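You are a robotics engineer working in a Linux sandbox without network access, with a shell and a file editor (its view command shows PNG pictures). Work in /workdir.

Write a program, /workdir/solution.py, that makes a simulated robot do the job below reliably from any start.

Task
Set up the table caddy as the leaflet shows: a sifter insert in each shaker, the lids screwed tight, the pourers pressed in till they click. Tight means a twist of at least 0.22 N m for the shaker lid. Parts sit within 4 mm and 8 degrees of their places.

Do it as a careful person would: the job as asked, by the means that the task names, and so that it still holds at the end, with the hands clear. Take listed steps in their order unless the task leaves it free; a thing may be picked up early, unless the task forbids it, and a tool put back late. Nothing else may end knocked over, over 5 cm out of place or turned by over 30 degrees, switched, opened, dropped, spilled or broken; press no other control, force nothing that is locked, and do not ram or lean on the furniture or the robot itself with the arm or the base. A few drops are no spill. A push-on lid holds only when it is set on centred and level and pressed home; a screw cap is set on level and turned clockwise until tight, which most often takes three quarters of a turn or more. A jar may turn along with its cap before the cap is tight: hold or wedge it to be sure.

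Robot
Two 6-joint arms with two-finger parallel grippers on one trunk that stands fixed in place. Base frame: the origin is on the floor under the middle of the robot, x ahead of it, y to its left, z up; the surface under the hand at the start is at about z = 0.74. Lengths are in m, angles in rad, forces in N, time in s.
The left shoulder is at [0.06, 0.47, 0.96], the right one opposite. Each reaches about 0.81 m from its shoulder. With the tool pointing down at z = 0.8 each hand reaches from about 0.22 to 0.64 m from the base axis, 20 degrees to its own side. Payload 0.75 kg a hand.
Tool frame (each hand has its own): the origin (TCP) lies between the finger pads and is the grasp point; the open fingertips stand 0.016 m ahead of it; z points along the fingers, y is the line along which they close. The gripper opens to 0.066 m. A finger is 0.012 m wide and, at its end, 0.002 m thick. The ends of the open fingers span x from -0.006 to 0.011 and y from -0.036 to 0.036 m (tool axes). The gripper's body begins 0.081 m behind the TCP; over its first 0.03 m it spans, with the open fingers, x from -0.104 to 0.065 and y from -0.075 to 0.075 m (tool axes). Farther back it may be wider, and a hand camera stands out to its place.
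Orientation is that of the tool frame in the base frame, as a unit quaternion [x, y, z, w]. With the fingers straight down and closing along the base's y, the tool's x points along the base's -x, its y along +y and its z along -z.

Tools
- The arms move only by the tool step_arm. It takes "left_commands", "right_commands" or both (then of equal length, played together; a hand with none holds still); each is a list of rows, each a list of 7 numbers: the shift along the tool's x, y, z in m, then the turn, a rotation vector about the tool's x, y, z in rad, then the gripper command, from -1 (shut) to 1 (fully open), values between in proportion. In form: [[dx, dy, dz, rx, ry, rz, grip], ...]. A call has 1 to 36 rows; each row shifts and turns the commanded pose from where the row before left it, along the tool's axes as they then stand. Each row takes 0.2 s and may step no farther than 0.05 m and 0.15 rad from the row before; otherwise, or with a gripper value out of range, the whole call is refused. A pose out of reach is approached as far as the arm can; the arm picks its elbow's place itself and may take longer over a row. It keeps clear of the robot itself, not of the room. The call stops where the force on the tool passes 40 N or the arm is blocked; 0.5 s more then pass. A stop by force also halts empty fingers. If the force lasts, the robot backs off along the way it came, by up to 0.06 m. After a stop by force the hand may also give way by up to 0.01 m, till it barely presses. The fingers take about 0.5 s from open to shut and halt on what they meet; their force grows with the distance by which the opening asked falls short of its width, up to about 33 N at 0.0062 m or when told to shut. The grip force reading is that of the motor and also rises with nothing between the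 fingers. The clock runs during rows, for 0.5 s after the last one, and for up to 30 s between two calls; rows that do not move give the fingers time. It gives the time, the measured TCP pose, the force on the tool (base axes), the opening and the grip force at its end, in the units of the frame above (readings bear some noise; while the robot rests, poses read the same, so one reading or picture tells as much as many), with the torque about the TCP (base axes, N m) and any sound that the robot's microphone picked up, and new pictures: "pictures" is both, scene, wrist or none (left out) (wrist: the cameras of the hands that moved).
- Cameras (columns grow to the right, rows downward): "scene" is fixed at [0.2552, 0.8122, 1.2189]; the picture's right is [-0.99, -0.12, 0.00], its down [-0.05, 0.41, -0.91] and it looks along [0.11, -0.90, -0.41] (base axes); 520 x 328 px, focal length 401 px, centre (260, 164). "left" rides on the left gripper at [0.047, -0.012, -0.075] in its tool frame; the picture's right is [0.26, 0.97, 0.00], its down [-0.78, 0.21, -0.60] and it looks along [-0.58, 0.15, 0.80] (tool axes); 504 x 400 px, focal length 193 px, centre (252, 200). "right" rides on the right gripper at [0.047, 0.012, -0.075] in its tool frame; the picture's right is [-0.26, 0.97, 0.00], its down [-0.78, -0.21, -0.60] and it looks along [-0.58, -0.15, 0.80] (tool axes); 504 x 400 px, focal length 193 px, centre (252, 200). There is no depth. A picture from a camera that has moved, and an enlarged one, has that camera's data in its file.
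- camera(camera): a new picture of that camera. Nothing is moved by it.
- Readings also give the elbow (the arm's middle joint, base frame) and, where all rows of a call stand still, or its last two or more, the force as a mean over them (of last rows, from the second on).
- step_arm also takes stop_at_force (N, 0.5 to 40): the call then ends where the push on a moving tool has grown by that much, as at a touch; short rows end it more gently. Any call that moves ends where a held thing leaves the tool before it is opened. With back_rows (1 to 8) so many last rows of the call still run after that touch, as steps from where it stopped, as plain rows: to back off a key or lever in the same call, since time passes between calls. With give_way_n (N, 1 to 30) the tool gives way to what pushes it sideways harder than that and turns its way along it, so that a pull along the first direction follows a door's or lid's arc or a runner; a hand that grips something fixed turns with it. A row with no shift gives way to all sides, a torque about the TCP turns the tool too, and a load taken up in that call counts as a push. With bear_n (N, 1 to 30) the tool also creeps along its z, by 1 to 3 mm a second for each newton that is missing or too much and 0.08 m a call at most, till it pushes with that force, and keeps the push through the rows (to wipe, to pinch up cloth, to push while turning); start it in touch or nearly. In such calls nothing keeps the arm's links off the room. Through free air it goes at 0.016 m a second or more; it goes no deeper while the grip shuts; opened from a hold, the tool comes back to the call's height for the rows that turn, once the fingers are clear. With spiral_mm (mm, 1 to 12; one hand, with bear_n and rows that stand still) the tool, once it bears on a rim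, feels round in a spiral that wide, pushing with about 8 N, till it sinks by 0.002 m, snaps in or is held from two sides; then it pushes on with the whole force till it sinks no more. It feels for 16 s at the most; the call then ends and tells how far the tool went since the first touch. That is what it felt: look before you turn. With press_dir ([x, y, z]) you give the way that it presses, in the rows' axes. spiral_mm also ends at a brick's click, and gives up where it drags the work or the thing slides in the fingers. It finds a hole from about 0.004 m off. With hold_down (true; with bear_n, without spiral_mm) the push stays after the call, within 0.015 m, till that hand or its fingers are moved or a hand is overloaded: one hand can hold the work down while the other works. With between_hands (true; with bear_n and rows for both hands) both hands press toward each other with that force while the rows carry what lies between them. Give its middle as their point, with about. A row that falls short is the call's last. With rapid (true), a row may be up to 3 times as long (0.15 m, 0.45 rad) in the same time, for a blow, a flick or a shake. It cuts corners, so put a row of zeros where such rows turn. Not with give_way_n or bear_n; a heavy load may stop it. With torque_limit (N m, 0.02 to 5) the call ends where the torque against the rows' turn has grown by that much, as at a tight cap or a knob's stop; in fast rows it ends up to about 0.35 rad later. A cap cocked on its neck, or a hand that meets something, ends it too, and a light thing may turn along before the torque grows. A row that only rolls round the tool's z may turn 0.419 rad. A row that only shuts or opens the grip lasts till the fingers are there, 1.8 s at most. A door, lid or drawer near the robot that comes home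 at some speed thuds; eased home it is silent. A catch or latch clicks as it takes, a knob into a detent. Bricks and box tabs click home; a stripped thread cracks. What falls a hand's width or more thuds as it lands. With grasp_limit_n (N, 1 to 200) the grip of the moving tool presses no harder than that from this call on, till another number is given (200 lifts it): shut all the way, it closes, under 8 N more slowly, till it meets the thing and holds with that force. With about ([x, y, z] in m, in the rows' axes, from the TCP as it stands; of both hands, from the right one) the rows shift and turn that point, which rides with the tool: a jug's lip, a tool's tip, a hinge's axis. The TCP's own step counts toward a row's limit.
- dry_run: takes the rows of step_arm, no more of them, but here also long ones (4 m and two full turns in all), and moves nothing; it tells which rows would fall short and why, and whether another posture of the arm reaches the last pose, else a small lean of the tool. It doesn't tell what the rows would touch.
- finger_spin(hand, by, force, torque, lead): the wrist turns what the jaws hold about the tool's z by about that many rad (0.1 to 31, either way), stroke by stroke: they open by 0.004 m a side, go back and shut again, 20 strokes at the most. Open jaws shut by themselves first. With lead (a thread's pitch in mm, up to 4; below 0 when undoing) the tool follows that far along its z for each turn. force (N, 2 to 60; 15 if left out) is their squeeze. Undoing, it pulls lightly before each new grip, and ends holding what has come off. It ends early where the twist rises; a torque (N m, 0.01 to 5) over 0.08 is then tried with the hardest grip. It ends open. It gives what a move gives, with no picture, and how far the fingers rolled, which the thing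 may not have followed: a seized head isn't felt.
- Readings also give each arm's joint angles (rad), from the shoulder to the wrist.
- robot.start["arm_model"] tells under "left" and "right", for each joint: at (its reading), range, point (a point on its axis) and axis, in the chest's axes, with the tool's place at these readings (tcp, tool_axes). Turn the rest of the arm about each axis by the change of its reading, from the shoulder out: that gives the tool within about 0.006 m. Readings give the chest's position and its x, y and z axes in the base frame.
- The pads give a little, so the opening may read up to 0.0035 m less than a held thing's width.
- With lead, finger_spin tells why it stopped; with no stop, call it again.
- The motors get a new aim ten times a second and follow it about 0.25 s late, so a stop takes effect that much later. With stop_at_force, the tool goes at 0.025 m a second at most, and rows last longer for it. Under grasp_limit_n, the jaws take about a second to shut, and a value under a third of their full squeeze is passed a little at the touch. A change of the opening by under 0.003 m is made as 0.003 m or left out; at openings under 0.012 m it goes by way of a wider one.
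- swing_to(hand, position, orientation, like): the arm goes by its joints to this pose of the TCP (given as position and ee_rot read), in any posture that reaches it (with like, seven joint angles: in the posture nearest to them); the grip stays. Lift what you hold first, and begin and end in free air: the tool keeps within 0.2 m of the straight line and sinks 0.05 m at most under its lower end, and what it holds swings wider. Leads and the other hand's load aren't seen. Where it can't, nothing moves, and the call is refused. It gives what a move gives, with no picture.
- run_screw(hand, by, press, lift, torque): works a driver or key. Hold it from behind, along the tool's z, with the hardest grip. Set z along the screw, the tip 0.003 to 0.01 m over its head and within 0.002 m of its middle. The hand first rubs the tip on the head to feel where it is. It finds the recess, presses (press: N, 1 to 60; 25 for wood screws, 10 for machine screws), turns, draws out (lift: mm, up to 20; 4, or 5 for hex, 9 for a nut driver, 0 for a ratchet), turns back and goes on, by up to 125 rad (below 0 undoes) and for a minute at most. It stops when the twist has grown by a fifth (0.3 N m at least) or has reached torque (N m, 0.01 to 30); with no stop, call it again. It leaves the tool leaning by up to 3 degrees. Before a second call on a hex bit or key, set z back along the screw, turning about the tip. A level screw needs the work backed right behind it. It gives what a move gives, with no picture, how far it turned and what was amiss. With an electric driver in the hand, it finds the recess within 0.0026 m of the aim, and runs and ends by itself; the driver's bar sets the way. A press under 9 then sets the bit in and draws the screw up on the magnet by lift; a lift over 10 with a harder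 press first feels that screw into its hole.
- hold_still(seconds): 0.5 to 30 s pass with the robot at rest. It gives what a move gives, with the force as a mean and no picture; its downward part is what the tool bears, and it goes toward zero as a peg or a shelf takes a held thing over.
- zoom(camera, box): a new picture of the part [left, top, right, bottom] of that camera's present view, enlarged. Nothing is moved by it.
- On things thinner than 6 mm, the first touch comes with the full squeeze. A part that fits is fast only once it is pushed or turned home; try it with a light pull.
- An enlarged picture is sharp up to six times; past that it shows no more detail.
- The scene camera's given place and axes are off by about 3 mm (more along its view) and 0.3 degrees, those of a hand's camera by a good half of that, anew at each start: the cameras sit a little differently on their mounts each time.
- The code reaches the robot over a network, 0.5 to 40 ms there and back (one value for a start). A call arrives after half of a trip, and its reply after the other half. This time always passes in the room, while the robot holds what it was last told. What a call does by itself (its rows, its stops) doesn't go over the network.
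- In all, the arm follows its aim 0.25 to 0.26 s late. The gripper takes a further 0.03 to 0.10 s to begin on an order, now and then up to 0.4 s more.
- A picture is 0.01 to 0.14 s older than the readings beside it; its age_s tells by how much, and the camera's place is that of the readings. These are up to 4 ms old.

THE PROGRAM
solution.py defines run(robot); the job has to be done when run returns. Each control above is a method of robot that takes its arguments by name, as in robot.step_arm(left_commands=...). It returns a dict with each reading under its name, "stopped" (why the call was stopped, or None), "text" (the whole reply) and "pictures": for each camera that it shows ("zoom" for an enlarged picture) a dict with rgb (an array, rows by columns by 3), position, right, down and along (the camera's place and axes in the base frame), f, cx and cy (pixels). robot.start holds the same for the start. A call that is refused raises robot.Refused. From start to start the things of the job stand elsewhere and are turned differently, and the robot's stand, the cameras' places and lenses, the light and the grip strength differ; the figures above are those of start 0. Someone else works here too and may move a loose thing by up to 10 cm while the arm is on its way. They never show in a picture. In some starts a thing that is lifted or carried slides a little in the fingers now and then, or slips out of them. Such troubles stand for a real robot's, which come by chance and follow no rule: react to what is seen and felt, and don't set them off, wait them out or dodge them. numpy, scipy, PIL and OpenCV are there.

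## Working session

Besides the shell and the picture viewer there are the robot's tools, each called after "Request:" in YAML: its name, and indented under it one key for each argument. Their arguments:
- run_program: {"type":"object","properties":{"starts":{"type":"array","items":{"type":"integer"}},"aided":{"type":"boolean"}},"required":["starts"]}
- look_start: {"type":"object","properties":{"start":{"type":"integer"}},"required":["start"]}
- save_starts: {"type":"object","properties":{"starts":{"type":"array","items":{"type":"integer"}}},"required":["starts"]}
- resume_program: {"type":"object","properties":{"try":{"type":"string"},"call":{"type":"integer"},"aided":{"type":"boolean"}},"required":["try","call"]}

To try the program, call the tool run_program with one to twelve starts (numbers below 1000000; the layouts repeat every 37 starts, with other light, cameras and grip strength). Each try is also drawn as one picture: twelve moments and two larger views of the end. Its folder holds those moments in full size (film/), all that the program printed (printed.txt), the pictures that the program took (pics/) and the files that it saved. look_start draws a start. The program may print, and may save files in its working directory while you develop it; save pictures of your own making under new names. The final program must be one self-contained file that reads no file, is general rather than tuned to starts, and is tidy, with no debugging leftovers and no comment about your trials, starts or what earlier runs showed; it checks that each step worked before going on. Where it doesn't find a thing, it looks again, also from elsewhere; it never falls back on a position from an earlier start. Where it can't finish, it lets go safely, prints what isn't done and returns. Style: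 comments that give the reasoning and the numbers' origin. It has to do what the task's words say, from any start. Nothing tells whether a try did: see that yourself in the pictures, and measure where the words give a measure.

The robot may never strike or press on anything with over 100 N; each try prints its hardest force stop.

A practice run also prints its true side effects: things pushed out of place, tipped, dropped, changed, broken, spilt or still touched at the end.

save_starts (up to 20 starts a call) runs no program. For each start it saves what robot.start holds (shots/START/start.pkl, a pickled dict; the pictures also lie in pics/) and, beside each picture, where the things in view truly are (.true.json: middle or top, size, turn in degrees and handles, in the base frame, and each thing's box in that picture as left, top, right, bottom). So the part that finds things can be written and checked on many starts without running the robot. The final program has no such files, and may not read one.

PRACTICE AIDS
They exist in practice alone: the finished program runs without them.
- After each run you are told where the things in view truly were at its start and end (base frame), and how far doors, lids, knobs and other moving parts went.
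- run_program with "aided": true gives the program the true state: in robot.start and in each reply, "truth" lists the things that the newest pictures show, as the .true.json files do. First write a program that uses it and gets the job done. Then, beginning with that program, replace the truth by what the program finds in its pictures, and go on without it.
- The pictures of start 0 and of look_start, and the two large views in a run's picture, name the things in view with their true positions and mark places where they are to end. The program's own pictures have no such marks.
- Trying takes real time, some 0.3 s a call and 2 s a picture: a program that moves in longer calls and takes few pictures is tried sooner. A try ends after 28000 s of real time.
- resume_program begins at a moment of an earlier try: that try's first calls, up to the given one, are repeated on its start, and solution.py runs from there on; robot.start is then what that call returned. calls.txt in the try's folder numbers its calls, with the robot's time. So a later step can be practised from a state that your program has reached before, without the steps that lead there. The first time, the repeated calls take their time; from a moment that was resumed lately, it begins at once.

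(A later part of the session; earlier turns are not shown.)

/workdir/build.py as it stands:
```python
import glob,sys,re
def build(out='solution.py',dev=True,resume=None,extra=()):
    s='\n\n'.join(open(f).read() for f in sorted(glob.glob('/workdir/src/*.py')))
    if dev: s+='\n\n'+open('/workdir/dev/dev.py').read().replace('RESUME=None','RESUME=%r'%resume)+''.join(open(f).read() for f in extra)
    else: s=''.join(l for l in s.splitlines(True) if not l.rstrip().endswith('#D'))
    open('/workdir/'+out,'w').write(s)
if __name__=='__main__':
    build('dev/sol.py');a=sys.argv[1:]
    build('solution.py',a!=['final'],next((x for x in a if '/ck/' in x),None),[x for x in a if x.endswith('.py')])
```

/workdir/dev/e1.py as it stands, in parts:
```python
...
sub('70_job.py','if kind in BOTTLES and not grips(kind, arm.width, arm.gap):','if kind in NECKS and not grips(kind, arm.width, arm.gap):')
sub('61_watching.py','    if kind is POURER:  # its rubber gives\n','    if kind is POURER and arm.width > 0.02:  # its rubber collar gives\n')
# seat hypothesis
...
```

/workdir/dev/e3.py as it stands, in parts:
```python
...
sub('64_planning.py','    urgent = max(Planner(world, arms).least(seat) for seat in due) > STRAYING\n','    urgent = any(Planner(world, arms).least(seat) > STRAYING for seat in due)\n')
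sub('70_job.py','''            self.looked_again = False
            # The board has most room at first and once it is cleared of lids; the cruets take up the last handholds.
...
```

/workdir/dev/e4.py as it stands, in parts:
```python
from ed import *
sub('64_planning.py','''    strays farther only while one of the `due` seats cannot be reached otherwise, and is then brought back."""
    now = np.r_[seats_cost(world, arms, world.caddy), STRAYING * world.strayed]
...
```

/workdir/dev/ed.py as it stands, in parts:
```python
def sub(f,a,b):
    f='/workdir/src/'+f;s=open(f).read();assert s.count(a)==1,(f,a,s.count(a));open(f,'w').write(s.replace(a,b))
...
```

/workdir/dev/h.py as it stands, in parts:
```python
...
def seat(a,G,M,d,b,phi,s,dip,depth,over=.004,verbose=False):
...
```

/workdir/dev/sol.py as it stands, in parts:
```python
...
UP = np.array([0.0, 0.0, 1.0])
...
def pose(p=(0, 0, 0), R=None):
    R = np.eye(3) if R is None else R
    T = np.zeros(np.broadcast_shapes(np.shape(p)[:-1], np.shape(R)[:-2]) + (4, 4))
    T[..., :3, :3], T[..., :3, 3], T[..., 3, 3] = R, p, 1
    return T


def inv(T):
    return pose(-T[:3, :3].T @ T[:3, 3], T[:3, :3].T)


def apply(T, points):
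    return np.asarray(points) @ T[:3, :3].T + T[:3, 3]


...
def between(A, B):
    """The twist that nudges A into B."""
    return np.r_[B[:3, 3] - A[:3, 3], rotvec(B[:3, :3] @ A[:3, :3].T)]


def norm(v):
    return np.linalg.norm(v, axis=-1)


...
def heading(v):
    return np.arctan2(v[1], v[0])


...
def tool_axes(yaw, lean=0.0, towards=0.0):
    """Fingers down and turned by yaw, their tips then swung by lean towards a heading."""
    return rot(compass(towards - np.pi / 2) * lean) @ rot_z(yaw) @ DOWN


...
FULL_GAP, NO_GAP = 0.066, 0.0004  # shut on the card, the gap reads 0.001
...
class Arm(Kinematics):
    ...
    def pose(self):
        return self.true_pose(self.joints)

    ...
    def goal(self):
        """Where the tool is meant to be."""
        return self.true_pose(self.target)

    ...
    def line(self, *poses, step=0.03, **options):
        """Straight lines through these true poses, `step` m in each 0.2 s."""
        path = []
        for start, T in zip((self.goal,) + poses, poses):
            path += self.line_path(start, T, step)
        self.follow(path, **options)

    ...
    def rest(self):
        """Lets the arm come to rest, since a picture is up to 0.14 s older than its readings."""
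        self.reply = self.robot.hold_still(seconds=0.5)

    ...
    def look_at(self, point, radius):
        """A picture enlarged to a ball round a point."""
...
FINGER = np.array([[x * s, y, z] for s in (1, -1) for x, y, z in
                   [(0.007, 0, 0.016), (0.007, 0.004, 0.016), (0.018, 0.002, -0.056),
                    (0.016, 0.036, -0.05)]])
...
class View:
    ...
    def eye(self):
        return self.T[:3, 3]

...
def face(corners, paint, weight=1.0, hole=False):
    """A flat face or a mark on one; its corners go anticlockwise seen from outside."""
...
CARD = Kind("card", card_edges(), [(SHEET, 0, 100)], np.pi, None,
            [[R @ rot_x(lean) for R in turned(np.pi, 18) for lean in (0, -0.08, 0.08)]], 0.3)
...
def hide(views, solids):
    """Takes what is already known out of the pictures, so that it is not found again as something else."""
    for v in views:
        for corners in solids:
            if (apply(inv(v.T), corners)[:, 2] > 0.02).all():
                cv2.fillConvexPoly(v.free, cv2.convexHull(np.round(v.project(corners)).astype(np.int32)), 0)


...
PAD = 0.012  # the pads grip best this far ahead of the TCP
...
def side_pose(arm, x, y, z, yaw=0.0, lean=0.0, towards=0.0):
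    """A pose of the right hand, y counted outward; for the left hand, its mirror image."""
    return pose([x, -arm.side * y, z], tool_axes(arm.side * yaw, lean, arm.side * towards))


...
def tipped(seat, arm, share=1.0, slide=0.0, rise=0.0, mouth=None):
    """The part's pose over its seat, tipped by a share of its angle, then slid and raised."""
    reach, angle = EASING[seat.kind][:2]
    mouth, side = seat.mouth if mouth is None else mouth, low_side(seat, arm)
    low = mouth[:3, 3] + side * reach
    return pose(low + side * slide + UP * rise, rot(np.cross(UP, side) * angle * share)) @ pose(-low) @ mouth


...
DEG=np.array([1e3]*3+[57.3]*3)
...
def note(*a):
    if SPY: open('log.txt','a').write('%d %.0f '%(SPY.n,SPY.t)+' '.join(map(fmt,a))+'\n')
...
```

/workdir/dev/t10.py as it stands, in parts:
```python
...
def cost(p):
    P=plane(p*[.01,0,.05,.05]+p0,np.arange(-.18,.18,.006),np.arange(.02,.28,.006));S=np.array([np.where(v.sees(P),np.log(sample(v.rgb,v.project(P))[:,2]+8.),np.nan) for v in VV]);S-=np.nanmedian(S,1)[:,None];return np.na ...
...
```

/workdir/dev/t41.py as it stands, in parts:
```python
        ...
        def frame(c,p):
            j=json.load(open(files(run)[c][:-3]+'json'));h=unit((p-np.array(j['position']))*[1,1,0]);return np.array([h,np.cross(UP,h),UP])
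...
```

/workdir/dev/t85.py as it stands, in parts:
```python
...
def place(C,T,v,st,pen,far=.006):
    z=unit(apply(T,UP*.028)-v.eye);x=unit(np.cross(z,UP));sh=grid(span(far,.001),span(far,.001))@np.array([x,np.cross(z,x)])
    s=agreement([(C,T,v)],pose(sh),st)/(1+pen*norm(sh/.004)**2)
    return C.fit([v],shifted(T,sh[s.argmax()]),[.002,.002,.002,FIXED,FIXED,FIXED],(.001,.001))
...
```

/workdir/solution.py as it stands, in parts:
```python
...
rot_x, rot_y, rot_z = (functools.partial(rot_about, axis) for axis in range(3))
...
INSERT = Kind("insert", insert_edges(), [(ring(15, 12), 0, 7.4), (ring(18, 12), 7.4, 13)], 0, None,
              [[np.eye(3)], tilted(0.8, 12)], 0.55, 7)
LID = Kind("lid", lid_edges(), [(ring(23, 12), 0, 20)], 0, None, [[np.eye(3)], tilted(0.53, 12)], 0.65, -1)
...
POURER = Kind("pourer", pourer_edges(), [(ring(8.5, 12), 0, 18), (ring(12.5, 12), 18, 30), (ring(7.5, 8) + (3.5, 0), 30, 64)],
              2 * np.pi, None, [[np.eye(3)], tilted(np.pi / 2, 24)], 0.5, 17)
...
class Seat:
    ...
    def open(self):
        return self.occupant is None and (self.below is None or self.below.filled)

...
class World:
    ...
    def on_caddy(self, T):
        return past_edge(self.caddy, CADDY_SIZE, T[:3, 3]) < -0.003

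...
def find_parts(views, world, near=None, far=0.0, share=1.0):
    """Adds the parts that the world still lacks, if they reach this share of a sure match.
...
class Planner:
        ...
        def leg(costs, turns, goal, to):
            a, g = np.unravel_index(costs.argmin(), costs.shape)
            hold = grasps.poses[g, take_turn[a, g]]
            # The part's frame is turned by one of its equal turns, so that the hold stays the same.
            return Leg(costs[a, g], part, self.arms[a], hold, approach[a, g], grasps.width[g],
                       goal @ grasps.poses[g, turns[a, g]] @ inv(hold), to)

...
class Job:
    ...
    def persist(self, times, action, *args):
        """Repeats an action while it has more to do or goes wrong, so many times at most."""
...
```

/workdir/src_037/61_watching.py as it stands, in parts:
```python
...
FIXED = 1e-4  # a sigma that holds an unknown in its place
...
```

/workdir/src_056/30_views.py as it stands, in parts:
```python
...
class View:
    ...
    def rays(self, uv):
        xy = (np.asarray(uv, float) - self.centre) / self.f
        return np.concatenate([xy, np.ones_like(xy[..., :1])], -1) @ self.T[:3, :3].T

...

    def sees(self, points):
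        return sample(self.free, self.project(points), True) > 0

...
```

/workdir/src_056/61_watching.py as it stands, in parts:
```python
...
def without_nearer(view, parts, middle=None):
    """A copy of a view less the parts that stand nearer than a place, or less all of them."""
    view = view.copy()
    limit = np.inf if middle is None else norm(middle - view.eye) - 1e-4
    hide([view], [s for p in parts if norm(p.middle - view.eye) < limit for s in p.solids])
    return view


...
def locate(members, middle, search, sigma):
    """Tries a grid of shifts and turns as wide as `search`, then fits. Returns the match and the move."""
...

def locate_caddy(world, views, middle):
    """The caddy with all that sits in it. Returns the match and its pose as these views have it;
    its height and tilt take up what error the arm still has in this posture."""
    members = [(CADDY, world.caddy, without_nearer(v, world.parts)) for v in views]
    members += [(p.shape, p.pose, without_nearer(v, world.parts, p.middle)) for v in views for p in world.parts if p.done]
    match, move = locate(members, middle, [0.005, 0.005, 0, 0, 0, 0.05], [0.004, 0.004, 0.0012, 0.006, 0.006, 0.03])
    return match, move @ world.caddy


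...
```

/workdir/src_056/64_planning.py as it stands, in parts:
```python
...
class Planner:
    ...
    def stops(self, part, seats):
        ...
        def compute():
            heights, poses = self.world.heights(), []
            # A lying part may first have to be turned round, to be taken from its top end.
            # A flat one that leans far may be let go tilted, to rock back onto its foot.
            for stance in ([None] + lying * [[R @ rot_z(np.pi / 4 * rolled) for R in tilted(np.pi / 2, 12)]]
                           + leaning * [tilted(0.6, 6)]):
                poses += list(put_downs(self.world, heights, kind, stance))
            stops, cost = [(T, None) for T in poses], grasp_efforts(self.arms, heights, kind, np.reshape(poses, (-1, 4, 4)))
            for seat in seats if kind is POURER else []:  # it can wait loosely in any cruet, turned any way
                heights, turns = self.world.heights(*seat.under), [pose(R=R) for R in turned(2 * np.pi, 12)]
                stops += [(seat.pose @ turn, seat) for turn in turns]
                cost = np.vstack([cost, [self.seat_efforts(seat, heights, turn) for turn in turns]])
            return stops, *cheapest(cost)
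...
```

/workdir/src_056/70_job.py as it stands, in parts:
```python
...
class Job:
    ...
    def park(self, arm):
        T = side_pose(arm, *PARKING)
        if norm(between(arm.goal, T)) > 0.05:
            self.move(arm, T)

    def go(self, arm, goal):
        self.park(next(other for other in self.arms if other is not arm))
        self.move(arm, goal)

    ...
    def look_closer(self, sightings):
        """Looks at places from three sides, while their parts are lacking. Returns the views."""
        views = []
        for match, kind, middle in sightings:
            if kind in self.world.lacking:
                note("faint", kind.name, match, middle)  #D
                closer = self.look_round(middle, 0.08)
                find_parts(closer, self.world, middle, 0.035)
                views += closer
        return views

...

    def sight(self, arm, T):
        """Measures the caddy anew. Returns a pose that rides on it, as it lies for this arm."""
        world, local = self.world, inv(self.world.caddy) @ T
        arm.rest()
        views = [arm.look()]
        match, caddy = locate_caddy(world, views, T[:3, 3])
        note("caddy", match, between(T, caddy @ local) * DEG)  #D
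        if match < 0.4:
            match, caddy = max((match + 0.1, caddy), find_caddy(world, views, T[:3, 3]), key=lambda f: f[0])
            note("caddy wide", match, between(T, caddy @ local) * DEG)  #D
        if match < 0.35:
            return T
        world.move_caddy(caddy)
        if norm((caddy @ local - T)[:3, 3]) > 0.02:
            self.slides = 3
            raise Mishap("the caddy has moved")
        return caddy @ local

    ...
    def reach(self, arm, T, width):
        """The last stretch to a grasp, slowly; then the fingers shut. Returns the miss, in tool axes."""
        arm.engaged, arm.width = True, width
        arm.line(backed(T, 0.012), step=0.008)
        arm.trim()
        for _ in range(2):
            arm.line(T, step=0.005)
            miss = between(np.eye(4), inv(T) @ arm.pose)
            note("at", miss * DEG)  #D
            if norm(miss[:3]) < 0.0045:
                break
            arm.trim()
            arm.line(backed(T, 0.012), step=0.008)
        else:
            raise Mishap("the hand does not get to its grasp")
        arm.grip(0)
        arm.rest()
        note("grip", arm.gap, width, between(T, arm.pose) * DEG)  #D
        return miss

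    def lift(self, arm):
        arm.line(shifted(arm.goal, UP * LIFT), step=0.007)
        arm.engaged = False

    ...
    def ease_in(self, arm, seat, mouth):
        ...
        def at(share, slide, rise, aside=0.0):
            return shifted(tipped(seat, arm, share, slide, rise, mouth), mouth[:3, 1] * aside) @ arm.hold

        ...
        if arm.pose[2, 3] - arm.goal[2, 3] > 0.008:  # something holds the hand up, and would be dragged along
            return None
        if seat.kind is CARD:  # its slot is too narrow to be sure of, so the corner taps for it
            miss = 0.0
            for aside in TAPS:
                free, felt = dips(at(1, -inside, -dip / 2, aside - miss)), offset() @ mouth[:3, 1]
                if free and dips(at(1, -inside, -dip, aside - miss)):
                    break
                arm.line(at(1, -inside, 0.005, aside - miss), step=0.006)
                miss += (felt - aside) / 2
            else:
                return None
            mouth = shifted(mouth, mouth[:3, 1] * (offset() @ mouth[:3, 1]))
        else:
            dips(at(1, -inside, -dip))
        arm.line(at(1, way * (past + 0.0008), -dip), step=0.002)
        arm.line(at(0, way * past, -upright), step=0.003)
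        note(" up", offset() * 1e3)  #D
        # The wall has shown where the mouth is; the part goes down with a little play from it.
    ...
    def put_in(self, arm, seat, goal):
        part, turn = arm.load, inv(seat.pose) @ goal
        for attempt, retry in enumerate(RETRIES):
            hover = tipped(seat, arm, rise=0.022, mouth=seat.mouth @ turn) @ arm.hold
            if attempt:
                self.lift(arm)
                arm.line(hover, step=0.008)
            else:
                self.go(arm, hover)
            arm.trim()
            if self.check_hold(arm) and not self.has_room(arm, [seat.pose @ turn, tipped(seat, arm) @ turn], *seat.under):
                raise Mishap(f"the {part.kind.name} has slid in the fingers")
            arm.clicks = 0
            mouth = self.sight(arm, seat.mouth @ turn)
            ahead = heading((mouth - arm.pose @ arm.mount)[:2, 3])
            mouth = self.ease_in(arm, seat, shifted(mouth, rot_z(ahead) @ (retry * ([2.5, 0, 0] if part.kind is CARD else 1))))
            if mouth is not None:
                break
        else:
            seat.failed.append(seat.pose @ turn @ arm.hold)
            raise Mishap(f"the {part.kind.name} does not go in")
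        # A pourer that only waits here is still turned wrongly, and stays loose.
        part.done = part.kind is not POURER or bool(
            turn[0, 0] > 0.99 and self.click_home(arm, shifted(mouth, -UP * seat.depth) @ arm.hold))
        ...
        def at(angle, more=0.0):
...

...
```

```bash
cd /workdir && export OMP_NUM_THREADS=1 OPENBLAS_NUM_THREADS=1 && ls -d src_0* && cat > dev/e60.py <<'E'
from ed import *
sub('70_job.py','''        for _ in range(2):
            arm.line(T, step=0.005)
            miss = between(np.eye(4), inv(T) @ arm.pose)
            note("at", miss * DEG)  #D
            if norm(miss[:3]) < 0.0045:
''','''        for allowed in (0.0033, 0.0033, 0.0045):  # an open finger passes a part by 0.005 m or more
            arm.line(T, step=0.005)
            miss = between(np.eye(4), inv(T) @ arm.pose)
            note("at", miss * DEG)  #D
            if norm(miss[:3]) < allowed:
''')
sub('61_watching.py','''def locate_caddy(world''','''def locate_across(world, arm, view):
    """The card in a hand, by a view of its face. Returns the match and the tool's pose in its frame."""
    view = without_nearer(view, [p for p in world.parts if p is not arm.load], apply(arm.load_pose, CARD.middle))
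    hide([view], [apply(arm.pose, FINGER * [1, np.sign(apply(inv(arm.pose), view.eye)[1]), 1])])
    view.T = inv(arm.load_pose) @ view.T
    match, move = locate([(CARD.shape, np.eye(4), view)], apply(arm.hold, UP * PAD),
                         [0.0125, 0, 0.0175, 0, 0.45, 0], [0.008, FIXED, 0.012, FIXED, 0.25, FIXED])
    return match, inv(move) @ arm.hold


def locate_caddy(world''')
sub('70_job.py','''    def sight(self, arm, T):''','''    def look_across(self, arm):
        """The card is edge-on to the hand that holds it, which hardly sees it slide or pivot. The other hand
        looks at its face from a safe 0.4 m; the caddy beside it shows what error that view has."""
        world, other = self.world, self.other(arm)
        middle = apply(arm.load_pose, CARD.middle)
        T = side_pose(other, np.clip(middle[0] - 0.12, 0.25, 0.45), 0.42 - other.side * middle[1], 1.06)
        way = heading(middle - T[:3, 3])
        other.opening = FULL_GAP
        self.move(other, pose(T[:3, 3], tool_axes(way, 0.3, way)))
        other.rest()
        view = other.look_at(middle, 0.13)
        match, caddy = locate_caddy(world, [view], middle)
        note("far caddy", match, between(world.caddy, caddy) * DEG)  #D
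        if match > 0.35:
            view.T = world.caddy @ inv(caddy) @ view.T
        match, hold = locate_across(world, arm, view)
        note("ACROSS", match, between(inv(arm.hold), inv(hold)) * DEG)  #D
        if match > CARD.sure:
            arm.hold = hold
        self.park(other)

    def sight(self, arm, T):''')
sub('70_job.py','''    def go(self, arm, goal):
        self.park(next(other for other in self.arms if other is not arm))
''','''    def other(self, arm):
        return next(other for other in self.arms if other is not arm)

    def go(self, arm, goal):
        self.park(self.other(arm))
''')
sub('70_job.py','''            hover = tipped(seat, arm, rise=0.022, mouth=seat.mouth @ turn) @ arm.hold
            if attempt:
                self.lift(arm)
                arm.line(hover, step=0.008)
            else:
                self.go(arm, hover)
''','''            hover = tipped(seat, arm, rise=0.022, mouth=seat.mouth @ turn)
            if attempt:
                self.lift(arm)
                if part.kind is CARD:
                    self.look_across(arm)
                arm.line(hover @ arm.hold, step=0.008)
            else:
                self.go(arm, hover @ arm.hold)
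''')
sub('70_job.py','''                    break
                arm.line(at(1, -inside, 0.005, aside - miss), step=0.006)
''','''                    break
                if not free and arm.pose[2, 3] - arm.goal[2, 3] > 0.0065:
                    return None  # it hangs lower than is thought, and more taps would pivot it
                arm.line(at(1, -inside, 0.005, aside - miss), step=0.006)
''')
E
cd dev && python3 e60.py && cd .. && grep -n "side" src/20_kinematics.py | head; grep -n "^LIFT\|^PAD\|STAND_OFF =" src/*.py; grep -n "def opening_for" -A4 src/*.py; ls runs/056_start212/ck | sort -n | tr '\n' ' '
```

```text
src_037
src_055
src_056
22:        self.side = -1 if name == "left" else 1  # the left arm is the right one mirrored
35:        a, s = reply[self.name + "_joint angles"], self.side
src/62_hand.py:2:PAD = 0.012  # the pads grip best this far ahead of the TCP
src/62_hand.py:3:STAND_OFF = 0.075  # the hand looks at a part from this far back along its fingers
src/62_hand.py:4:LIFT = 0.028  # holders and pockets are 0.02 m deep at most
src/62_hand.py:96:def opening_for(width):
src/62_hand.py-97-    return np.clip(width + 0.014, 0.026, FULL_GAP)
src/62_hand.py-98-
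src/62_hand.py-99-
src/62_hand.py-100-def grips(kind, width, gap):
0 211 260 311 339 375 402 432 466 514 546 578 605 639 687 732 766 815 849 890 918 967 1006 1033 1046 1075 1110 1359 1562 1609 1656 1683 1720 1747 1782 1796 1801 1834 1847 1852 1885 1898 
```

```bash
cd /workdir && export OMP_NUM_THREADS=1 OPENBLAS_NUM_THREADS=1 && cat > dev/e61.py <<'E'
from ed import *
sub('70_job.py','# an open finger passes a part by 0.005 m or more','# an open finger passes a part by 0.007 m')
sub('70_job.py','rot_z(ahead) @ (retry * ([2.5, 0, 0] if part.kind is CARD else 1))))','rot_z(ahead) @ retry))')
sub('70_job.py','find_parts(closer, self.world, middle, 0.035)','find_parts(closer, self.world, middle, 0.035, 0.85)')
sub('64_planning.py','''            for seat in seats if kind is POURER else []:''','''            if kind in (LID, INSERT):  # on the caddy, a nudge would send it into a pocket
                cost[[self.world.on_caddy(T) for T in poses]] += 0.8
            for seat in seats if kind is POURER else []:''')
E
cd dev && python3 e61.py && cd .. && grep -n -A5 "def on_caddy" src/58*.py; grep -n -A14 "^def grasp_efforts" src/62*.py; python3 build.py 056_start212/ck/1110 && python3 -m py_compile solution.py && grep -n "^1110 \|^1111 " runs/056_start212/calls.txt | cut -c1-200
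```

```text
137:    def on_caddy(self, T):
138-        return past_edge(self.caddy, CADDY_SIZE, T[:3, 3]) < -0.003
139-
140-    def of(self, *kinds):
141-        return [p for p in self.parts if p.kind in kinds]
142-
135:def grasp_efforts(arms, heights, kind, poses, backs=(0, 0.02, 0.045, STAND_OFF), wider=0.0):
136-    """The cost for each pose of a part, arm, grasp and turn of that grasp."""
137-    grasps = GRASPS[kind]
138-    cost = np.full((len(poses), len(arms)) + grasps.poses.shape[:2], np.inf, np.float32)
139-    for a, arm in enumerate(arms):
140-        for width in np.unique(grasps.width):
141-            g = np.flatnonzero(grasps.width == width)
142-            for k in range(0, len(poses), 16):
143-                tools = poses[k:k + 16, None, None] @ grasps.poses[g]
144-                some = np.full(tools.shape[:3], np.inf)
145-                down = tools[..., 2, 2] < 0.1
146-                some[down] = effort(arm, heights, tools[down], opening_for(width + wider), backs)
147-                cost[k:k + 16, a, g] = some
148-    return cost
149-
1110:1110 1472.9 s zoom
1111:1111 1473.8 s swing_to
```

Request:
resume_program:
  try: "056_start212"
  call: 1110

```text
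start 212: the program ran to its end; ended at 2213 s after 592 calls; force stops 0; side effects: none; picture: runs/057_start212/film.png
truly, at the start (base frame, m): wooden caddy block middle [0.525, -0.07, 0.768], turned -90.0 degrees; chilli flakes shaker middle [0.595, 0.257, 0.793], turned -90.0 degrees; sifter insert middle [0.526, 0.232, 0.76], turned -100.0 degrees; oregano shaker middle [0.595, 0.121, 0.793], turned -90.0 degrees; sifter insert middle [0.515, 0.121, 0.76], turned -90.0 degrees; hard cheese shaker middle [0.624, 0.325, 0.793], turned -89.0 degrees; sifter insert middle [0.376, 0.118, 0.76], turned 162.0 degrees; salt shaker middle [0.619, 0.197, 0.793], turned -6.0 degrees; sifter insert middle [0.341, 0.056, 0.76], turned -19.0 degrees; olive oil cruet middle [0.485, -0.598, 0.768], turned 179.0 degrees; chilli oil cruet middle [0.587, -0.313, 0.815], turned -158.0 degrees; vinegar cruet middle [0.368, -0.167, 0.815], turned -89.0 degrees; toothpick pot middle [0.699, -0.395, 0.755], turned 87.0 degrees; table card middle [0.503, -0.4, 0.808], turned -90.0 degrees; shaker lid middle [0.323, 0.214, 0.759], turned -146.0 degrees; shaker lid middle [0.364, 0.335, 0.764], turned -93.0 degrees
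truly, at the end (base frame, m): wooden caddy block middle [0.524, -0.069, 0.768], turned -90.0 degrees; chilli flakes shaker middle [0.482, 0.036, 0.801], turned -2.0 degrees; oregano shaker middle [0.482, -0.034, 0.801], turned -92.0 degrees; hard cheese shaker middle [0.482, -0.104, 0.801], turned -92.0 degrees; salt shaker middle [0.482, -0.174, 0.801], turned 88.0 degrees; olive oil cruet middle [0.554, 0.037, 0.823], turned 90.0 degrees; chilli oil cruet middle [0.554, -0.034, 0.823], turned -179.0 degrees; vinegar cruet middle [0.554, -0.104, 0.823], turned -179.0 degrees; toothpick pot middle [0.544, -0.174, 0.793], turned 106.0 degrees; table card middle [0.59, -0.174, 0.812], turned -90.0 degrees; shaker lid middle [0.482, -0.174, 0.839], turned 9.0 degrees; shaker lid middle [0.482, -0.034, 0.839], turned 120.0 degrees; shaker lid middle [0.482, -0.104, 0.839], turned -65.0 degrees; shaker lid middle [0.482, 0.036, 0.839], turned -94.0 degrees; pourer middle [0.554, 0.037, 0.9], turned -90.0 degrees; pourer middle [0.554, -0.104, 0.9], turned -90.0 degrees
The caddy is set up.
t 2213 cpu 16 2 troubles
```

```bash
cd /workdir && head -48 runs/057_start212/log.txt | cut -c1-170; grep TROUBLE runs/057_start212/log.txt
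```

```text
1110 0 ck cpu 2
1110 0 ck cpu 2
1110 0 ck cpu 2
1110 0 ck cpu 2
1110 0 ck cpu 2
1110 0 LEG card right 1.662 0.002 0.075 0.45 [0.512 -0.398 0.809] card [0.599 -0.172 0.762]
1111 1474 way 2 [1.0, 1.0]
1114 1479 way 1 [1.0]
1118 1482 way 1 [1.0]
1122 1485 way 1 [1.0]
1125 1487 confirm card 0.822 [1.2 0.1 -0.2 -0.0 -2.6 -2.3]
1128 1490 confirm card 0.8249 [-0.0 0.0 -0.0 -0.0 -0.0 -0.1]
1130 1492 at [-0.5 -0.2 -1.0 0.3 0.1 -0.0]
1132 1494 grip 0.0009 0.002 [-0.2 0.4 0.7 -0.0 -0.2 -0.2]
1134 1496 way 2 [1.0, 1.0]
1138 1500 held 0.6095 [0.2 -1.0 -0.1 0.4 0.1 -0.1] 0.0009
1140 1501 caddy 0.5672 [-0.4 -0.1 0.7 0.2 0.1 -0.3]
1142 1504  dip [0.3 -0.8 -1.2 -0.2 -0.2 0.1] -0.6094
1143 1504  dip [-0.1 -0.9 -3.2 -0.1 0.0 0.0] 0.1303
1145 1509  up [0.1 2.5 -8.3]
1146 1510  in [1.0 -1.0 -11.9] [-19.9, -8.1, -0.4]
1147 1511  in [2.3 -0.8 -14.2] [-8.6, -3.9, 8.1]
1153 1515 caddy 0.5234 [0.9 0.4 0.9 0.0 0.1 0.3]
1154 1516 way 1 [1.0]
1158 1519 way 1 [1.0]
1161 1521 SEATED card card 0.7228 [0.3 -1.0 0.4 -1.1 1.6 -1.8]
1161 1521 ck cpu 2
1161 1521 ck cpu 2
1161 1521 LEG vinegar right 0.16 0.045 0.073 0.45 [0.379 -0.164 0.817] vinegar [0.565 -0.102 0.762]
1162 1524 way 1 [1.0]
1165 1527 confirm vinegar 0.7697 [-0.0 1.2 -2.0 0.0 0.0 0.1]
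1168 1530 confirm vinegar 0.7948 [-0.1 -0.2 0.2 0.0 0.0 0.3]
1170 1532 at [-0.9 -0.8 -1.1 0.1 -0.0 0.1]
1172 1534 grip 0.0447 0.045 [1.5 1.5 1.2 0.2 -0.3 0.0]
1174 1537 way 3 [0.4, 1.0, 1.0]
1179 1545 held 0.727 [6.3 -0.4 1.7 0.2 2.4 -0.3] 0.0447
1181 1546 caddy 0.7464 [-0.5 -0.5 1.0 -0.1 -0.3 0.2]
1183 1548  dip [-0.2 0.3 0.3 0.2 -0.0 -0.1] 1.828
1185 1551  up [-3.1 -1.3 -8.4]
1186 1552  in [0.1 -0.2 -13.5] [1.5, 1.6, 1.7]
1187 1553  in [1.2 0.8 -18.0] [3.2, 3.3, 5.3]
1193 1559 caddy 0.5978 [0.0 0.2 1.0 -0.3 0.0 -0.1]
1195 1560 SEATED vinegar vinegar 0.76 [0.1 -0.5 1.3 -0.8 1.2 -1.1]
1195 1560 ck cpu 5
1195 1560 LEG chilli oil right 1.78 0.0244 0.113 0.6 [0.597 -0.312 0.817] chilli oil [0.565 -0.032 0.762]
1196 1562 way 2 [1.0, 1.0]
1200 1566 confirm chilli oil 0.7152 [0.6 1.1 -1.3 -0.0 0.0 0.8]
1203 1569 confirm chilli oil 0.737 [0.1 0.0 0.0 -0.0 -0.0 -0.3]
1401 1814 TROUBLE the pourer needs another grasp
1409 1825 TROUBLE the pourer needs another grasp
```

```bash
cd /workdir && cat > dev/x8.py <<'E'

_fetch=Job.fetch
def fetch(self,leg):
    _fetch(self,leg)
    if leg.part.kind is CARD and not getattr(self,'tried',0):
        self.tried=1;a=leg.arm;p=apply(a.hold,UP*PAD);true=a.hold
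        a.hold=pose(p-UP*XS,rot_y(XP))@pose(-p)@a.hold
        note('PERTURB',between(inv(a.hold),inv(true))*DEG)
Job.fetch=fetch
def work(self):
    self.looked_again,self.slides=True,0
    self.persist(2,self.advance,self.world.steps[4])
Job.work=work
XS,XP=0.010,0.06
E
python3 build.py 056_start212/ck/1110 dev/x8.py && tail -3 solution.py
```

```text
    self.persist(2,self.advance,self.world.steps[4])
Job.work=work
XS,XP=0.010,0.06
```

Request:
resume_program:
  try: "056_start212"
  call: 1110

```text
start 212: the program ran to its end; ended at 1548 s after 74 calls; force stops 0; side effects: none; picture: runs/058_start212/film.png
truly, at the start (base frame, m): wooden caddy block middle [0.525, -0.07, 0.768], turned -90.0 degrees; chilli flakes shaker middle [0.595, 0.257, 0.793], turned -90.0 degrees; sifter insert middle [0.526, 0.232, 0.76], turned -100.0 degrees; oregano shaker middle [0.595, 0.121, 0.793], turned -90.0 degrees; sifter insert middle [0.515, 0.121, 0.76], turned -90.0 degrees; hard cheese shaker middle [0.624, 0.325, 0.793], turned -89.0 degrees; sifter insert middle [0.376, 0.118, 0.76], turned 162.0 degrees; salt shaker middle [0.619, 0.197, 0.793], turned -6.0 degrees; sifter insert middle [0.341, 0.056, 0.76], turned -19.0 degrees; olive oil cruet middle [0.485, -0.598, 0.768], turned 179.0 degrees; chilli oil cruet middle [0.587, -0.313, 0.815], turned -158.0 degrees; vinegar cruet middle [0.368, -0.167, 0.815], turned -89.0 degrees; toothpick pot middle [0.699, -0.395, 0.755], turned 87.0 degrees; table card middle [0.503, -0.4, 0.808], turned -90.0 degrees; shaker lid middle [0.323, 0.214, 0.759], turned -146.0 degrees; shaker lid middle [0.364, 0.335, 0.764], turned -93.0 degrees
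truly, at the end (base frame, m): wooden caddy block middle [0.524, -0.069, 0.768], turned -90.0 degrees; chilli flakes shaker middle [0.482, 0.036, 0.801], turned -2.0 degrees; oregano shaker middle [0.482, -0.034, 0.801], turned -92.0 degrees; hard cheese shaker middle [0.482, -0.104, 0.801], turned -92.0 degrees; salt shaker middle [0.482, -0.174, 0.801], turned 88.0 degrees; olive oil cruet middle [0.485, -0.598, 0.768], turned 179.0 degrees; chilli oil cruet middle [0.587, -0.313, 0.815], turned -158.0 degrees; vinegar cruet middle [0.368, -0.167, 0.815], turned -89.0 degrees; toothpick pot middle [0.544, -0.174, 0.793], turned 106.0 degrees; table card middle [0.589, -0.173, 0.812], turned -90.0 degrees; shaker lid middle [0.482, -0.174, 0.839], turned 9.0 degrees; shaker lid middle [0.482, -0.034, 0.839], turned 120.0 degrees; shaker lid middle [0.482, -0.104, 0.839], turned -65.0 degrees; shaker lid middle [0.482, 0.036, 0.839], turned -94.0 degrees; pourer middle [0.425, -0.28, 0.791], turned -90.0 degrees; pourer middle [0.425, -0.35, 0.791], turned -90.0 degrees
t 1548 cpu 2 0 troubles
```

```bash
cd /workdir && cat runs/058_start212/log.txt | grep -v "ck cpu" | cut -c1-170 | head -70
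```

```text
1110 0 LEG card right 1.662 0.002 0.075 0.45 [0.512 -0.398 0.809] card [0.599 -0.172 0.762]
1111 1474 way 2 [1.0, 1.0]
1114 1479 way 1 [1.0]
1118 1482 way 1 [1.0]
1122 1485 way 1 [1.0]
1125 1487 confirm card 0.8198 [1.2 0.2 -0.1 -0.0 -2.7 -2.3]
1128 1490 confirm card 0.8193 [-0.0 0.0 -0.0 -0.0 -0.0 -0.1]
1130 1492 at [-0.7 -0.2 -0.5 0.1 0.2 0.1]
1132 1494 grip 0.0009 0.002 [-0.1 0.6 0.2 -0.1 0.1 -0.2]
1133 1496 PERTURB [7.9 -0.0 7.4 0.0 3.4 0.0]
1134 1496 way 2 [1.0, 1.0]
1138 1500 held 0.5925 [0.3 -1.3 -0.2 0.7 0.2 -0.1] 0.0009
1140 1501 caddy 0.5428 [-0.4 0.2 0.9 -0.0 0.0 -0.2]
1142 1504  dip [-0.1 -1.4 -2.6 -0.0 0.0 0.1] 0.1869
1143 1504  dip [-0.1 -1.2 -0.6 0.1 0.2 0.0] 0.3628
1145 1509  up [0.4 3.1 -8.0]
1146 1510  in [2.0 -0.3 -9.0] [-20.2, -8.6, 2.7]
1147 1511  in [4.0 -0.7 -9.4] [4.3, 1.0, 13.7]
1149 1513 way 1 [1.0]
1152 1517 far caddy 0.596 [-0.6 -1.2 1.0 -0.2 0.0 0.3]
1152 1517 ACROSS 0.8087 [9.6 -0.1 5.3 0.0 3.0 0.0]
1153 1518 way 1 [1.0]
1157 1523 held 0.5531 [-1.0 0.8 0.5 0.0 -0.3 1.0] 0.0009
1159 1524 caddy 0.5837 [0.5 -0.2 1.1 0.1 0.1 0.0]
1161 1526  dip [3.7 -0.3 4.1 0.4 -0.2 -0.6] -4.353
1163 1528  dip [2.8 0.2 3.2 0.2 -0.4 -0.2] -0.1112
1165 1530  dip [1.4 1.4 0.7 0.2 -0.0 0.3] 0.3492
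1166 1531  dip [0.7 1.1 -0.3 0.1 -0.4 0.3] 0.4892
1168 1535  up [-0.0 -3.9 -9.4]
1169 1536  in [1.0 -0.5 -9.4] [24.3, 9.3, -2.2]
1170 1537  in [1.0 -0.6 -19.1] [4.7, 2.1, 6.0]
1176 1542 caddy 0.5432 [0.8 0.1 1.6 -0.0 -0.1 0.3]
1177 1543 way 1 [1.0]
1181 1546 way 1 [1.0]
1184 1548 SEATED card card 0.7803 [0.7 1.8 -1.5 -0.2 1.4 0.0]
```

```bash
cd /workdir && cp -r src src_059 && python3 build.py final && python3 -m py_compile solution.py && wc -l solution.py && (python3 -m pyflakes solution.py 2>&1 | head); grep -n "note(\|checkpoint\|#D\|DEG\b\|traceback\|open(\|pickle\|print(" solution.py; echo ---; grep -n -i "trial\|\bstarts\b\|\bruns\b\|earlier\|practice\|debug\|TODO" solution.py | cut -c1-170; echo ---; awk 'length>135' solution.py | wc -l; sed -n 1,40p solution.py; python3 - <<'E'
import ast,builtins,collections
s=open('/workdir/solution.py').read();t=ast.parse(s)
names=collections.Counter(n.id for n in ast.walk(t) if isinstance(n,ast.Name) and isinstance(n.ctx,ast.Load))
attrs=collections.Counter(n.attr for n in ast.walk(t) if isinstance(n,ast.Attribute) and isinstance(n.ctx,ast.Load))
defs=set()
for n in ast.walk(t):
    if isinstance(n,(ast.FunctionDef,ast.ClassDef)):
        defs.add(n.name)
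        if not names[n.name] and not attrs[n.name] and not n.name.startswith('__'): print('unused def',n.name)
    if isinstance(n,ast.Name) and isinstance(n.ctx,ast.Store):
        defs.add(n.id)
        if not names[n.id] and n.id!='_': print('unused var',n.id,n.lineno)
    if isinstance(n,ast.Attribute) and isinstance(n.ctx,ast.Store) and not attrs[n.attr]: print('unused attr',n.attr,n.lineno)
    if isinstance(n,ast.arg): defs.add(n.arg)
    if isinstance(n,ast.ExceptHandler) and n.name: defs.add(n.name)
    if isinstance(n,(ast.Import,ast.ImportFrom)):
        for a in n.names:
            k=(a.asname or a.name).split('.')[0];defs.add(k)
            if not names[k]: print('unused import',k)
print('undefined',[k for k in names if k not in defs and not hasattr(builtins,k)])
for f in ast.walk(t):
    if isinstance(f,ast.FunctionDef):
        loads={n.id for n in ast.walk(f) if isinstance(n,ast.Name) and isinstance(n.ctx,ast.Load)}
        un={n.id for n in ast.walk(f) if isinstance(n,ast.Name) and isinstance(n.ctx,ast.Store)}|{a.arg for a in f.args.args}
        un-=loads|{'_','self'}
        if un: print('local unused',f.name,un)
E
```

```text
2850 solution.py
python3.13: No module named pyflakes
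1156:    def open(self):
2842:            print(f"Nothing is done: {self.trouble}.")
2846:        print("Not done: " + ", ".join(left) + "." if left else "The caddy is set up.")
---
540:# frame lies in the middle of its top: x runs along the rows, y from the labels to the back.
2054:# point starts outside. A shaker rocks in its pocket, so its neck gives way to an insert by up
---
0
import copy
import functools
import itertools

import cv2
import numpy as np
from scipy.sparse.csgraph import dijkstra
from scipy.spatial.transform import Rotation

# ---------------------------------------------------------------- geometry
# A pose is a 4 x 4 matrix in the base frame. Lengths are in m, angles in rad.

UP = np.array([0.0, 0.0, 1.0])
DOWN = np.diag([-1.0, 1.0, -1.0])  # fingers down, closing along the base's y


def rot_about(axis, a):
    """Turns about the x, y or z axis, for one angle or for many."""
    i, j = (axis + 1) % 3, (axis + 2) % 3
    R = np.zeros(np.shape(a) + (3, 3))
    R[..., axis, axis], R[..., j, i] = 1, np.sin(a)
    R[..., i, i] = R[..., j, j] = np.cos(a)
    R[..., i, j] = -R[..., j, i]
    return R


rot_x, rot_y, rot_z = (functools.partial(rot_about, axis) for axis in range(3))


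def rot(vector):
    return cv2.Rodrigues(np.array(vector, float))[0]


def rotvec(R):
    return Rotation.from_matrix(R).as_rotvec()


def pose(p=(0, 0, 0), R=None):
    R = np.eye(3) if R is None else R
    T = np.zeros(np.broadcast_shapes(np.shape(p)[:-1], np.shape(R)[:-2]) + (4, 4))
unused def on_level
unused var SIGMA 135
undefined []
local unused look_closer {'match'}
```

```bash
cd /workdir && grep -n "rays(\|on_level\|SIGMA" src/*.py; sed -n 40,86p src/10_geometry.py | grep -n '"""\|#'; cat src/20_kinematics.py | head -34; grep -h '^\s*#\|"""\|  # ' src/40_calibration.py src/58_world.py src/62_hand.py | grep -v '#D' | cut -c1-150
```

```text
src/20_kinematics.py:18:    SIGMA = np.array([0.02, 0.012, 0.012, 0.05, 0.03, 0.04, 0.01, 0.01] + [0.002] * 3 + [0.003] * 3)
src/20_kinematics.py:24:        self.errors = np.zeros(len(self.SIGMA))
src/30_views.py:88:    def rays(self, uv):
src/30_views.py:92:    def on_level(self, uv, z):
src/30_views.py:93:        d = self.rays(uv)
src/40_calibration.py:68:                + 0.001 * sum(norm(k.errors / k.SIGMA) ** 2 for k in kins))
src/40_calibration.py:73:        step = np.eye(len(kin.SIGMA))[joint] * kin.SIGMA * size * way
src/40_calibration.py:148:    n = len(Kinematics.SIGMA)
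src/40_calibration.py:150:    sigma = np.r_[Kinematics.SIGMA, Kinematics.SIGMA, 0.03, 0.03, 0.1, 0.03, 0.03, 0.1]
19:    """T shifted by twist[:3] and turned about its origin by twist[3:], in base axes."""
24:    """The twist that nudges A into B."""
# ---------------------------------------------------------------- the arms' kinematics
# Link lengths as robot.start["arm_model"] gives them. The upper arm has a 0.06 m dog-leg.
UPPER_ARM, FOREARM, HAND = 0.3059, 0.3, 0.1997
DOG_LEG = np.arctan2(0.06, 0.3)
LINK_TO_TOOL = np.array([[0.0, 0, 1], [0, 1, 0], [-1, 0, 0]])
# Joint ranges with a margin; the elbow also stays 0.3 rad short of a straight arm, 7 mm of reach.
JOINT_LOW = np.array([-1.7, -1.2, DOG_LEG + 0.3, -2.6, 0.12, -2.95])
JOINT_HIGH = np.array([1.7, 1.17, 2.6, 2.6, 2.12, 2.95])


class Kinematics:
    """One arm. Joints: shoulder yaw and pitch, elbow, forearm roll, wrist pitch, wrist roll.

    The true joints are the read ones plus constant offsets and a sag that grows with the
    reach. These, and how the camera sits on its mount, are in `errors` once calibrated."""

    # How large each error may be: six offsets, two sags, the camera's shift and turn.
    SIGMA = np.array([0.02, 0.012, 0.012, 0.05, 0.03, 0.04, 0.01, 0.01] + [0.002] * 3 + [0.003] * 3)

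    def __init__(self, name, start):
        self.name = name
        self.side = -1 if name == "left" else 1  # the left arm is the right one mirrored
        self.shoulder = np.array(start["arm_model"][name]["point"][1]) + start["chest position"]
        self.errors = np.zeros(len(self.SIGMA))
        self.cast = np.zeros(3, np.float32)  # its camera's colour cast
        picture = start["pictures"][name]
        self.mount = inv(self.read_pose(start)) @ camera_pose(picture)
        self.focal, self.frame = picture["f"], np.array(picture["rgb"].shape[1::-1])

    def read_pose(self, reply):
        R = Rotation.from_quat(reply[self.name + "_ee_rot"]).as_matrix()
        return pose(reply[self.name + "_position"], R)

    def read_joints(self, reply):
# ---------------------------------------------------------------- caddy, board and calibration
# Heights of the table and of the yellow board on it, and the caddy's measures. The caddy's
# frame lies in the middle of its top: x runs along the rows, y from the labels to the back.
# Each place as the leaflet shows it: x, y, length and width of the opening.
    """Points round a level rectangle, with their outward normals."""
    """Masks of the board's yellow, about (0.07, 0.30) in `tones`, and the caddy's red brown."""
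    """For each cell of a level grid from TABLE_CORNER on, the share of the views in which a mask covers it."""
    """Uncalibrated cameras disagree by 5 cm and more. Trying one joint's offset after another
    brings them roughly into line: till all lay the board and the caddy on the same spots."""
    """Middle and heading of the box of this size that holds most of a map's patch."""
    """How well the pockets' rims, dark inside, show at each of these caddy poses."""
    """The best match near a guess, first in steps of 4 mm and then of 1.5 mm."""
    """The board's outline as this view has it: its foot where the side shows, else its top."""
    """Finds caddy and board, and with them the arms' errors, from all the views together.
    Returns the poses of the caddy and of the board's top, or None."""
    # The cameras still disagree by a centimetre or two, so each view finds the pockets by itself.
    # The slot and the small pocket tell the caddy's two ends apart.
    return (caddy, board) if max(np.median(abs(r[left])), np.median(abs(r[~left]))) < 0.7 else None  # pixels
# ---------------------------------------------------------------- what stands where
HOLDERS = {CARD: grid([-0.04, 0.04], [-0.011, 0.011], [0.012]), POURER: level(ring(0.012, 8), 0.018)}  # on the tray
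MARGINS = (0.002, 0.005, 0.010, 0.020)  # room kept to the side, from the least to the wanted
    """How far points lie outside a level oblong; below zero within it."""
    """A part of the job. `seat` is the place that it sits in; it is `done` once it stays there."""
        # A lid is then turned till it is tight, and a pourer till it points the right way.
        self.failed = []  # tool poses at which taking it has gone wrong
        self.trusted = False  # whether a search has shown it where a close look did not
    """A place that takes a part: a pocket of the caddy, or the top of what sits in the seat `below`."""
        self.failed = []  # tool poses at which a part did not go in
        # How far the part's foot goes down past the mouth. A lid comes onto the insert's flange.
        """The part's pose as its foot is about to go in."""
    """How high the things reach over each spot of the table, widened by each of the MARGINS."""
        for margin in MARGINS:  # filling has already added half a cell
        """How many of the MARGINS a body keeps at each pose; `spare` is its room beneath."""
            z[(y < self.sill) & (abs(z - 1.017) < 0.035)] = 0  # the window's sill juts out of the wall
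    """Poses of the board's top, the caddy, the tray and the leaflet; and the parts."""
        self.first_caddy, self.strayed = caddy, False  # strayed: it has been drawn too far to stay there
        self.holders, self.parts = [], []  # holders: (kind, the pose of a part that stands in it)
        self.doubts = []  # blocks in which a lost part may stand
        # The leaflet's steps, in its order.
        """It stays level on the board, and takes its parts along."""
        """Which cells of a map of heights lie in the caddy's pockets."""
        """The room's measures are counted from the board's middle, as pictures of it give them."""
            grid([-1, 1], [-1, -0.6], [2]),  # the wall
            grid([0.05, 0.35], [0.54, 0.85], [0.06]))]  # the towel
        solids.append(grid([0, 0.13], [-0.3, 0.3], [2]))  # the robot's own trunk
        if self.leaflet is not None:  # as steps, and as a block over its stand
# ---------------------------------------------------------------- the hand and its grasps
PAD = 0.012  # the pads grip best this far ahead of the TCP
STAND_OFF = 0.075  # the hand looks at a part from this far back along its fingers
LIFT = 0.028  # holders and pockets are 0.02 m deep at most
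    """Points along the edges of a box."""
# Rail, camera, the housing opposite and the wrist, in tool axes, from pictures of the gripper.
    """The hand as points. A finger widens and thickens from its tip to its root."""
    """Tool poses drawn back along the fingers."""
    """The tool in a part's frame: its pads level with each other at height z, its fingers leaning."""
    """Whether any of each set of points (..., n, 3), in the part's frame, lies within the part."""
    """The ways to hold one kind of part. `poses` has a row for each, with all its equal turns.
    bands: (height of the pads, width there, headings, cost)."""
                # The insert's flange is only just thicker than the fingertips' corners reach down.
                    # A slight lean with the camera beneath gives the best view.
        # At a seat, a hand that leans far sees little, and its camera comes close to the neighbours.
# The height and width of what is narrow above a part's body; for a pourer, the foot of its spout.
    """By two sides, by two cut corners, or by the neck. Low grips are only for moving it about."""
    """Whether this gap is right for a grip. The pads give by 3.5 mm, a pourer's rubber by 9 mm more.
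    A lying bottle may only roll square to the pads once it is lifted."""
# What it costs to keep none, one, ... or all of the MARGINS.
# Within EASE of its range's end a joint costs more and more: a stretched arm is soft and
# inexact, and a straight wrist makes the two rolls whirl.
    """The cost of having the tool at each pose, and at these distances back from it. A hand that
    comes from the whole stand-off is there to lift or lower something."""
    """The cost for each pose of a part, arm, grasp and turn of that grasp."""
    """Of each grasp's turns: the least cost, and which turn has it."""
```

```bash
cd /workdir && export OMP_NUM_THREADS=1 OPENBLAS_NUM_THREADS=1 && sed -n 86,96p src/30_views.py && cat > dev/e62.py <<'E'
from ed import *
s=open('/workdir/src/30_views.py').read()
a=s.index('    def rays(self');b=s.index('    def sees(self')
open('/workdir/src/30_views.py','w').write(s[:a]+s[b:])
sub('70_job.py','for match, kind, middle in sightings:','for _, kind, middle in sightings:')
sub('70_job.py','note("faint", kind.name, match, middle)','note("faint", kind.name, _, middle)')
s=open('/workdir/src/10_geometry.py').read()
open('/workdir/src/10_geometry.py','w').write('''"""Sets up the table caddy in the leaflet's order: shakers, inserts, lids, toothpicks, card, cruets, pourers.

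The hand cameras first survey the table. The caddy and the board, seen from many sides, calibrate
the arms; the parts are then found by their edges. Each part is looked at again before it is taken,
in the fingers, and in its place. Whatever goes wrong on the way frees the hands, has the part
searched for if need be, and leads to a new plan.
"""
'''+s)
E
cd dev && python3 e62.py && cd .. && python3 build.py final && python3 -c "
import importlib.util,time
t=time.time();s=importlib.util.spec_from_file_location('s','solution.py');m=importlib.util.module_from_spec(s);s.loader.exec_module(m);print(m.run,time.time()-t)" && grep -c "rays\|on_level" solution.py; rm -rf src_059 && cp -r src src_059 && cp solution.py dev/final_059.py && md5sum solution.py
```

```text
        return self.f * X[..., :2] / np.maximum(X[..., 2:], 1e-4) + self.centre

    def rays(self, uv):
        xy = (np.asarray(uv, float) - self.centre) / self.f
        return np.concatenate([xy, np.ones_like(xy[..., :1])], -1) @ self.T[:3, :3].T

    def on_level(self, uv, z):
        d = self.rays(uv)
        return self.eye + d * (z - self.eye[2]) / np.minimum(d[..., 2:], -1e-3)

    def sees(self, points):
<function run at 0x7fbe2dfb7880> 1.0290040969848633
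10
a8fea6152dc0a180167dc8b8a544fb7d  solution.py
```

```bash
cd /workdir && grep -n "rays\|on_level" solution.py | cut -c1-140
```

```text
871:# `tones`), how widely that strays, the least and the most saturation, and whether it is darker
892:def likeness(colours, c, s, strays, least, most):
895:    across = (colours[..., 1] * c - colours[..., 0] * s) / (0.035 + strays * abs(along))
2139:    it strays, and the grasp for it; or None. The caddy is to end within 0.05 m of where it stood; it
2140:    strays farther only if one of the `due` seats cannot be reached otherwise, and is brought back
2150:        shift, strays = (world.first_caddy - world.caddy)[:3, 3] + far * compass(way), bool(far > 0.05)
2156:                cost = cost / 2 + seats_cost(world, arms, path[-1]).sum() + STRAYING * strays
2158:                    best, plan = cost, (shift, strays, *hold)
2747:        shift, strays, arm, T, width = plan
2754:        hold, self.world.strayed = inv(self.world.caddy) @ arm.pose, strays
```

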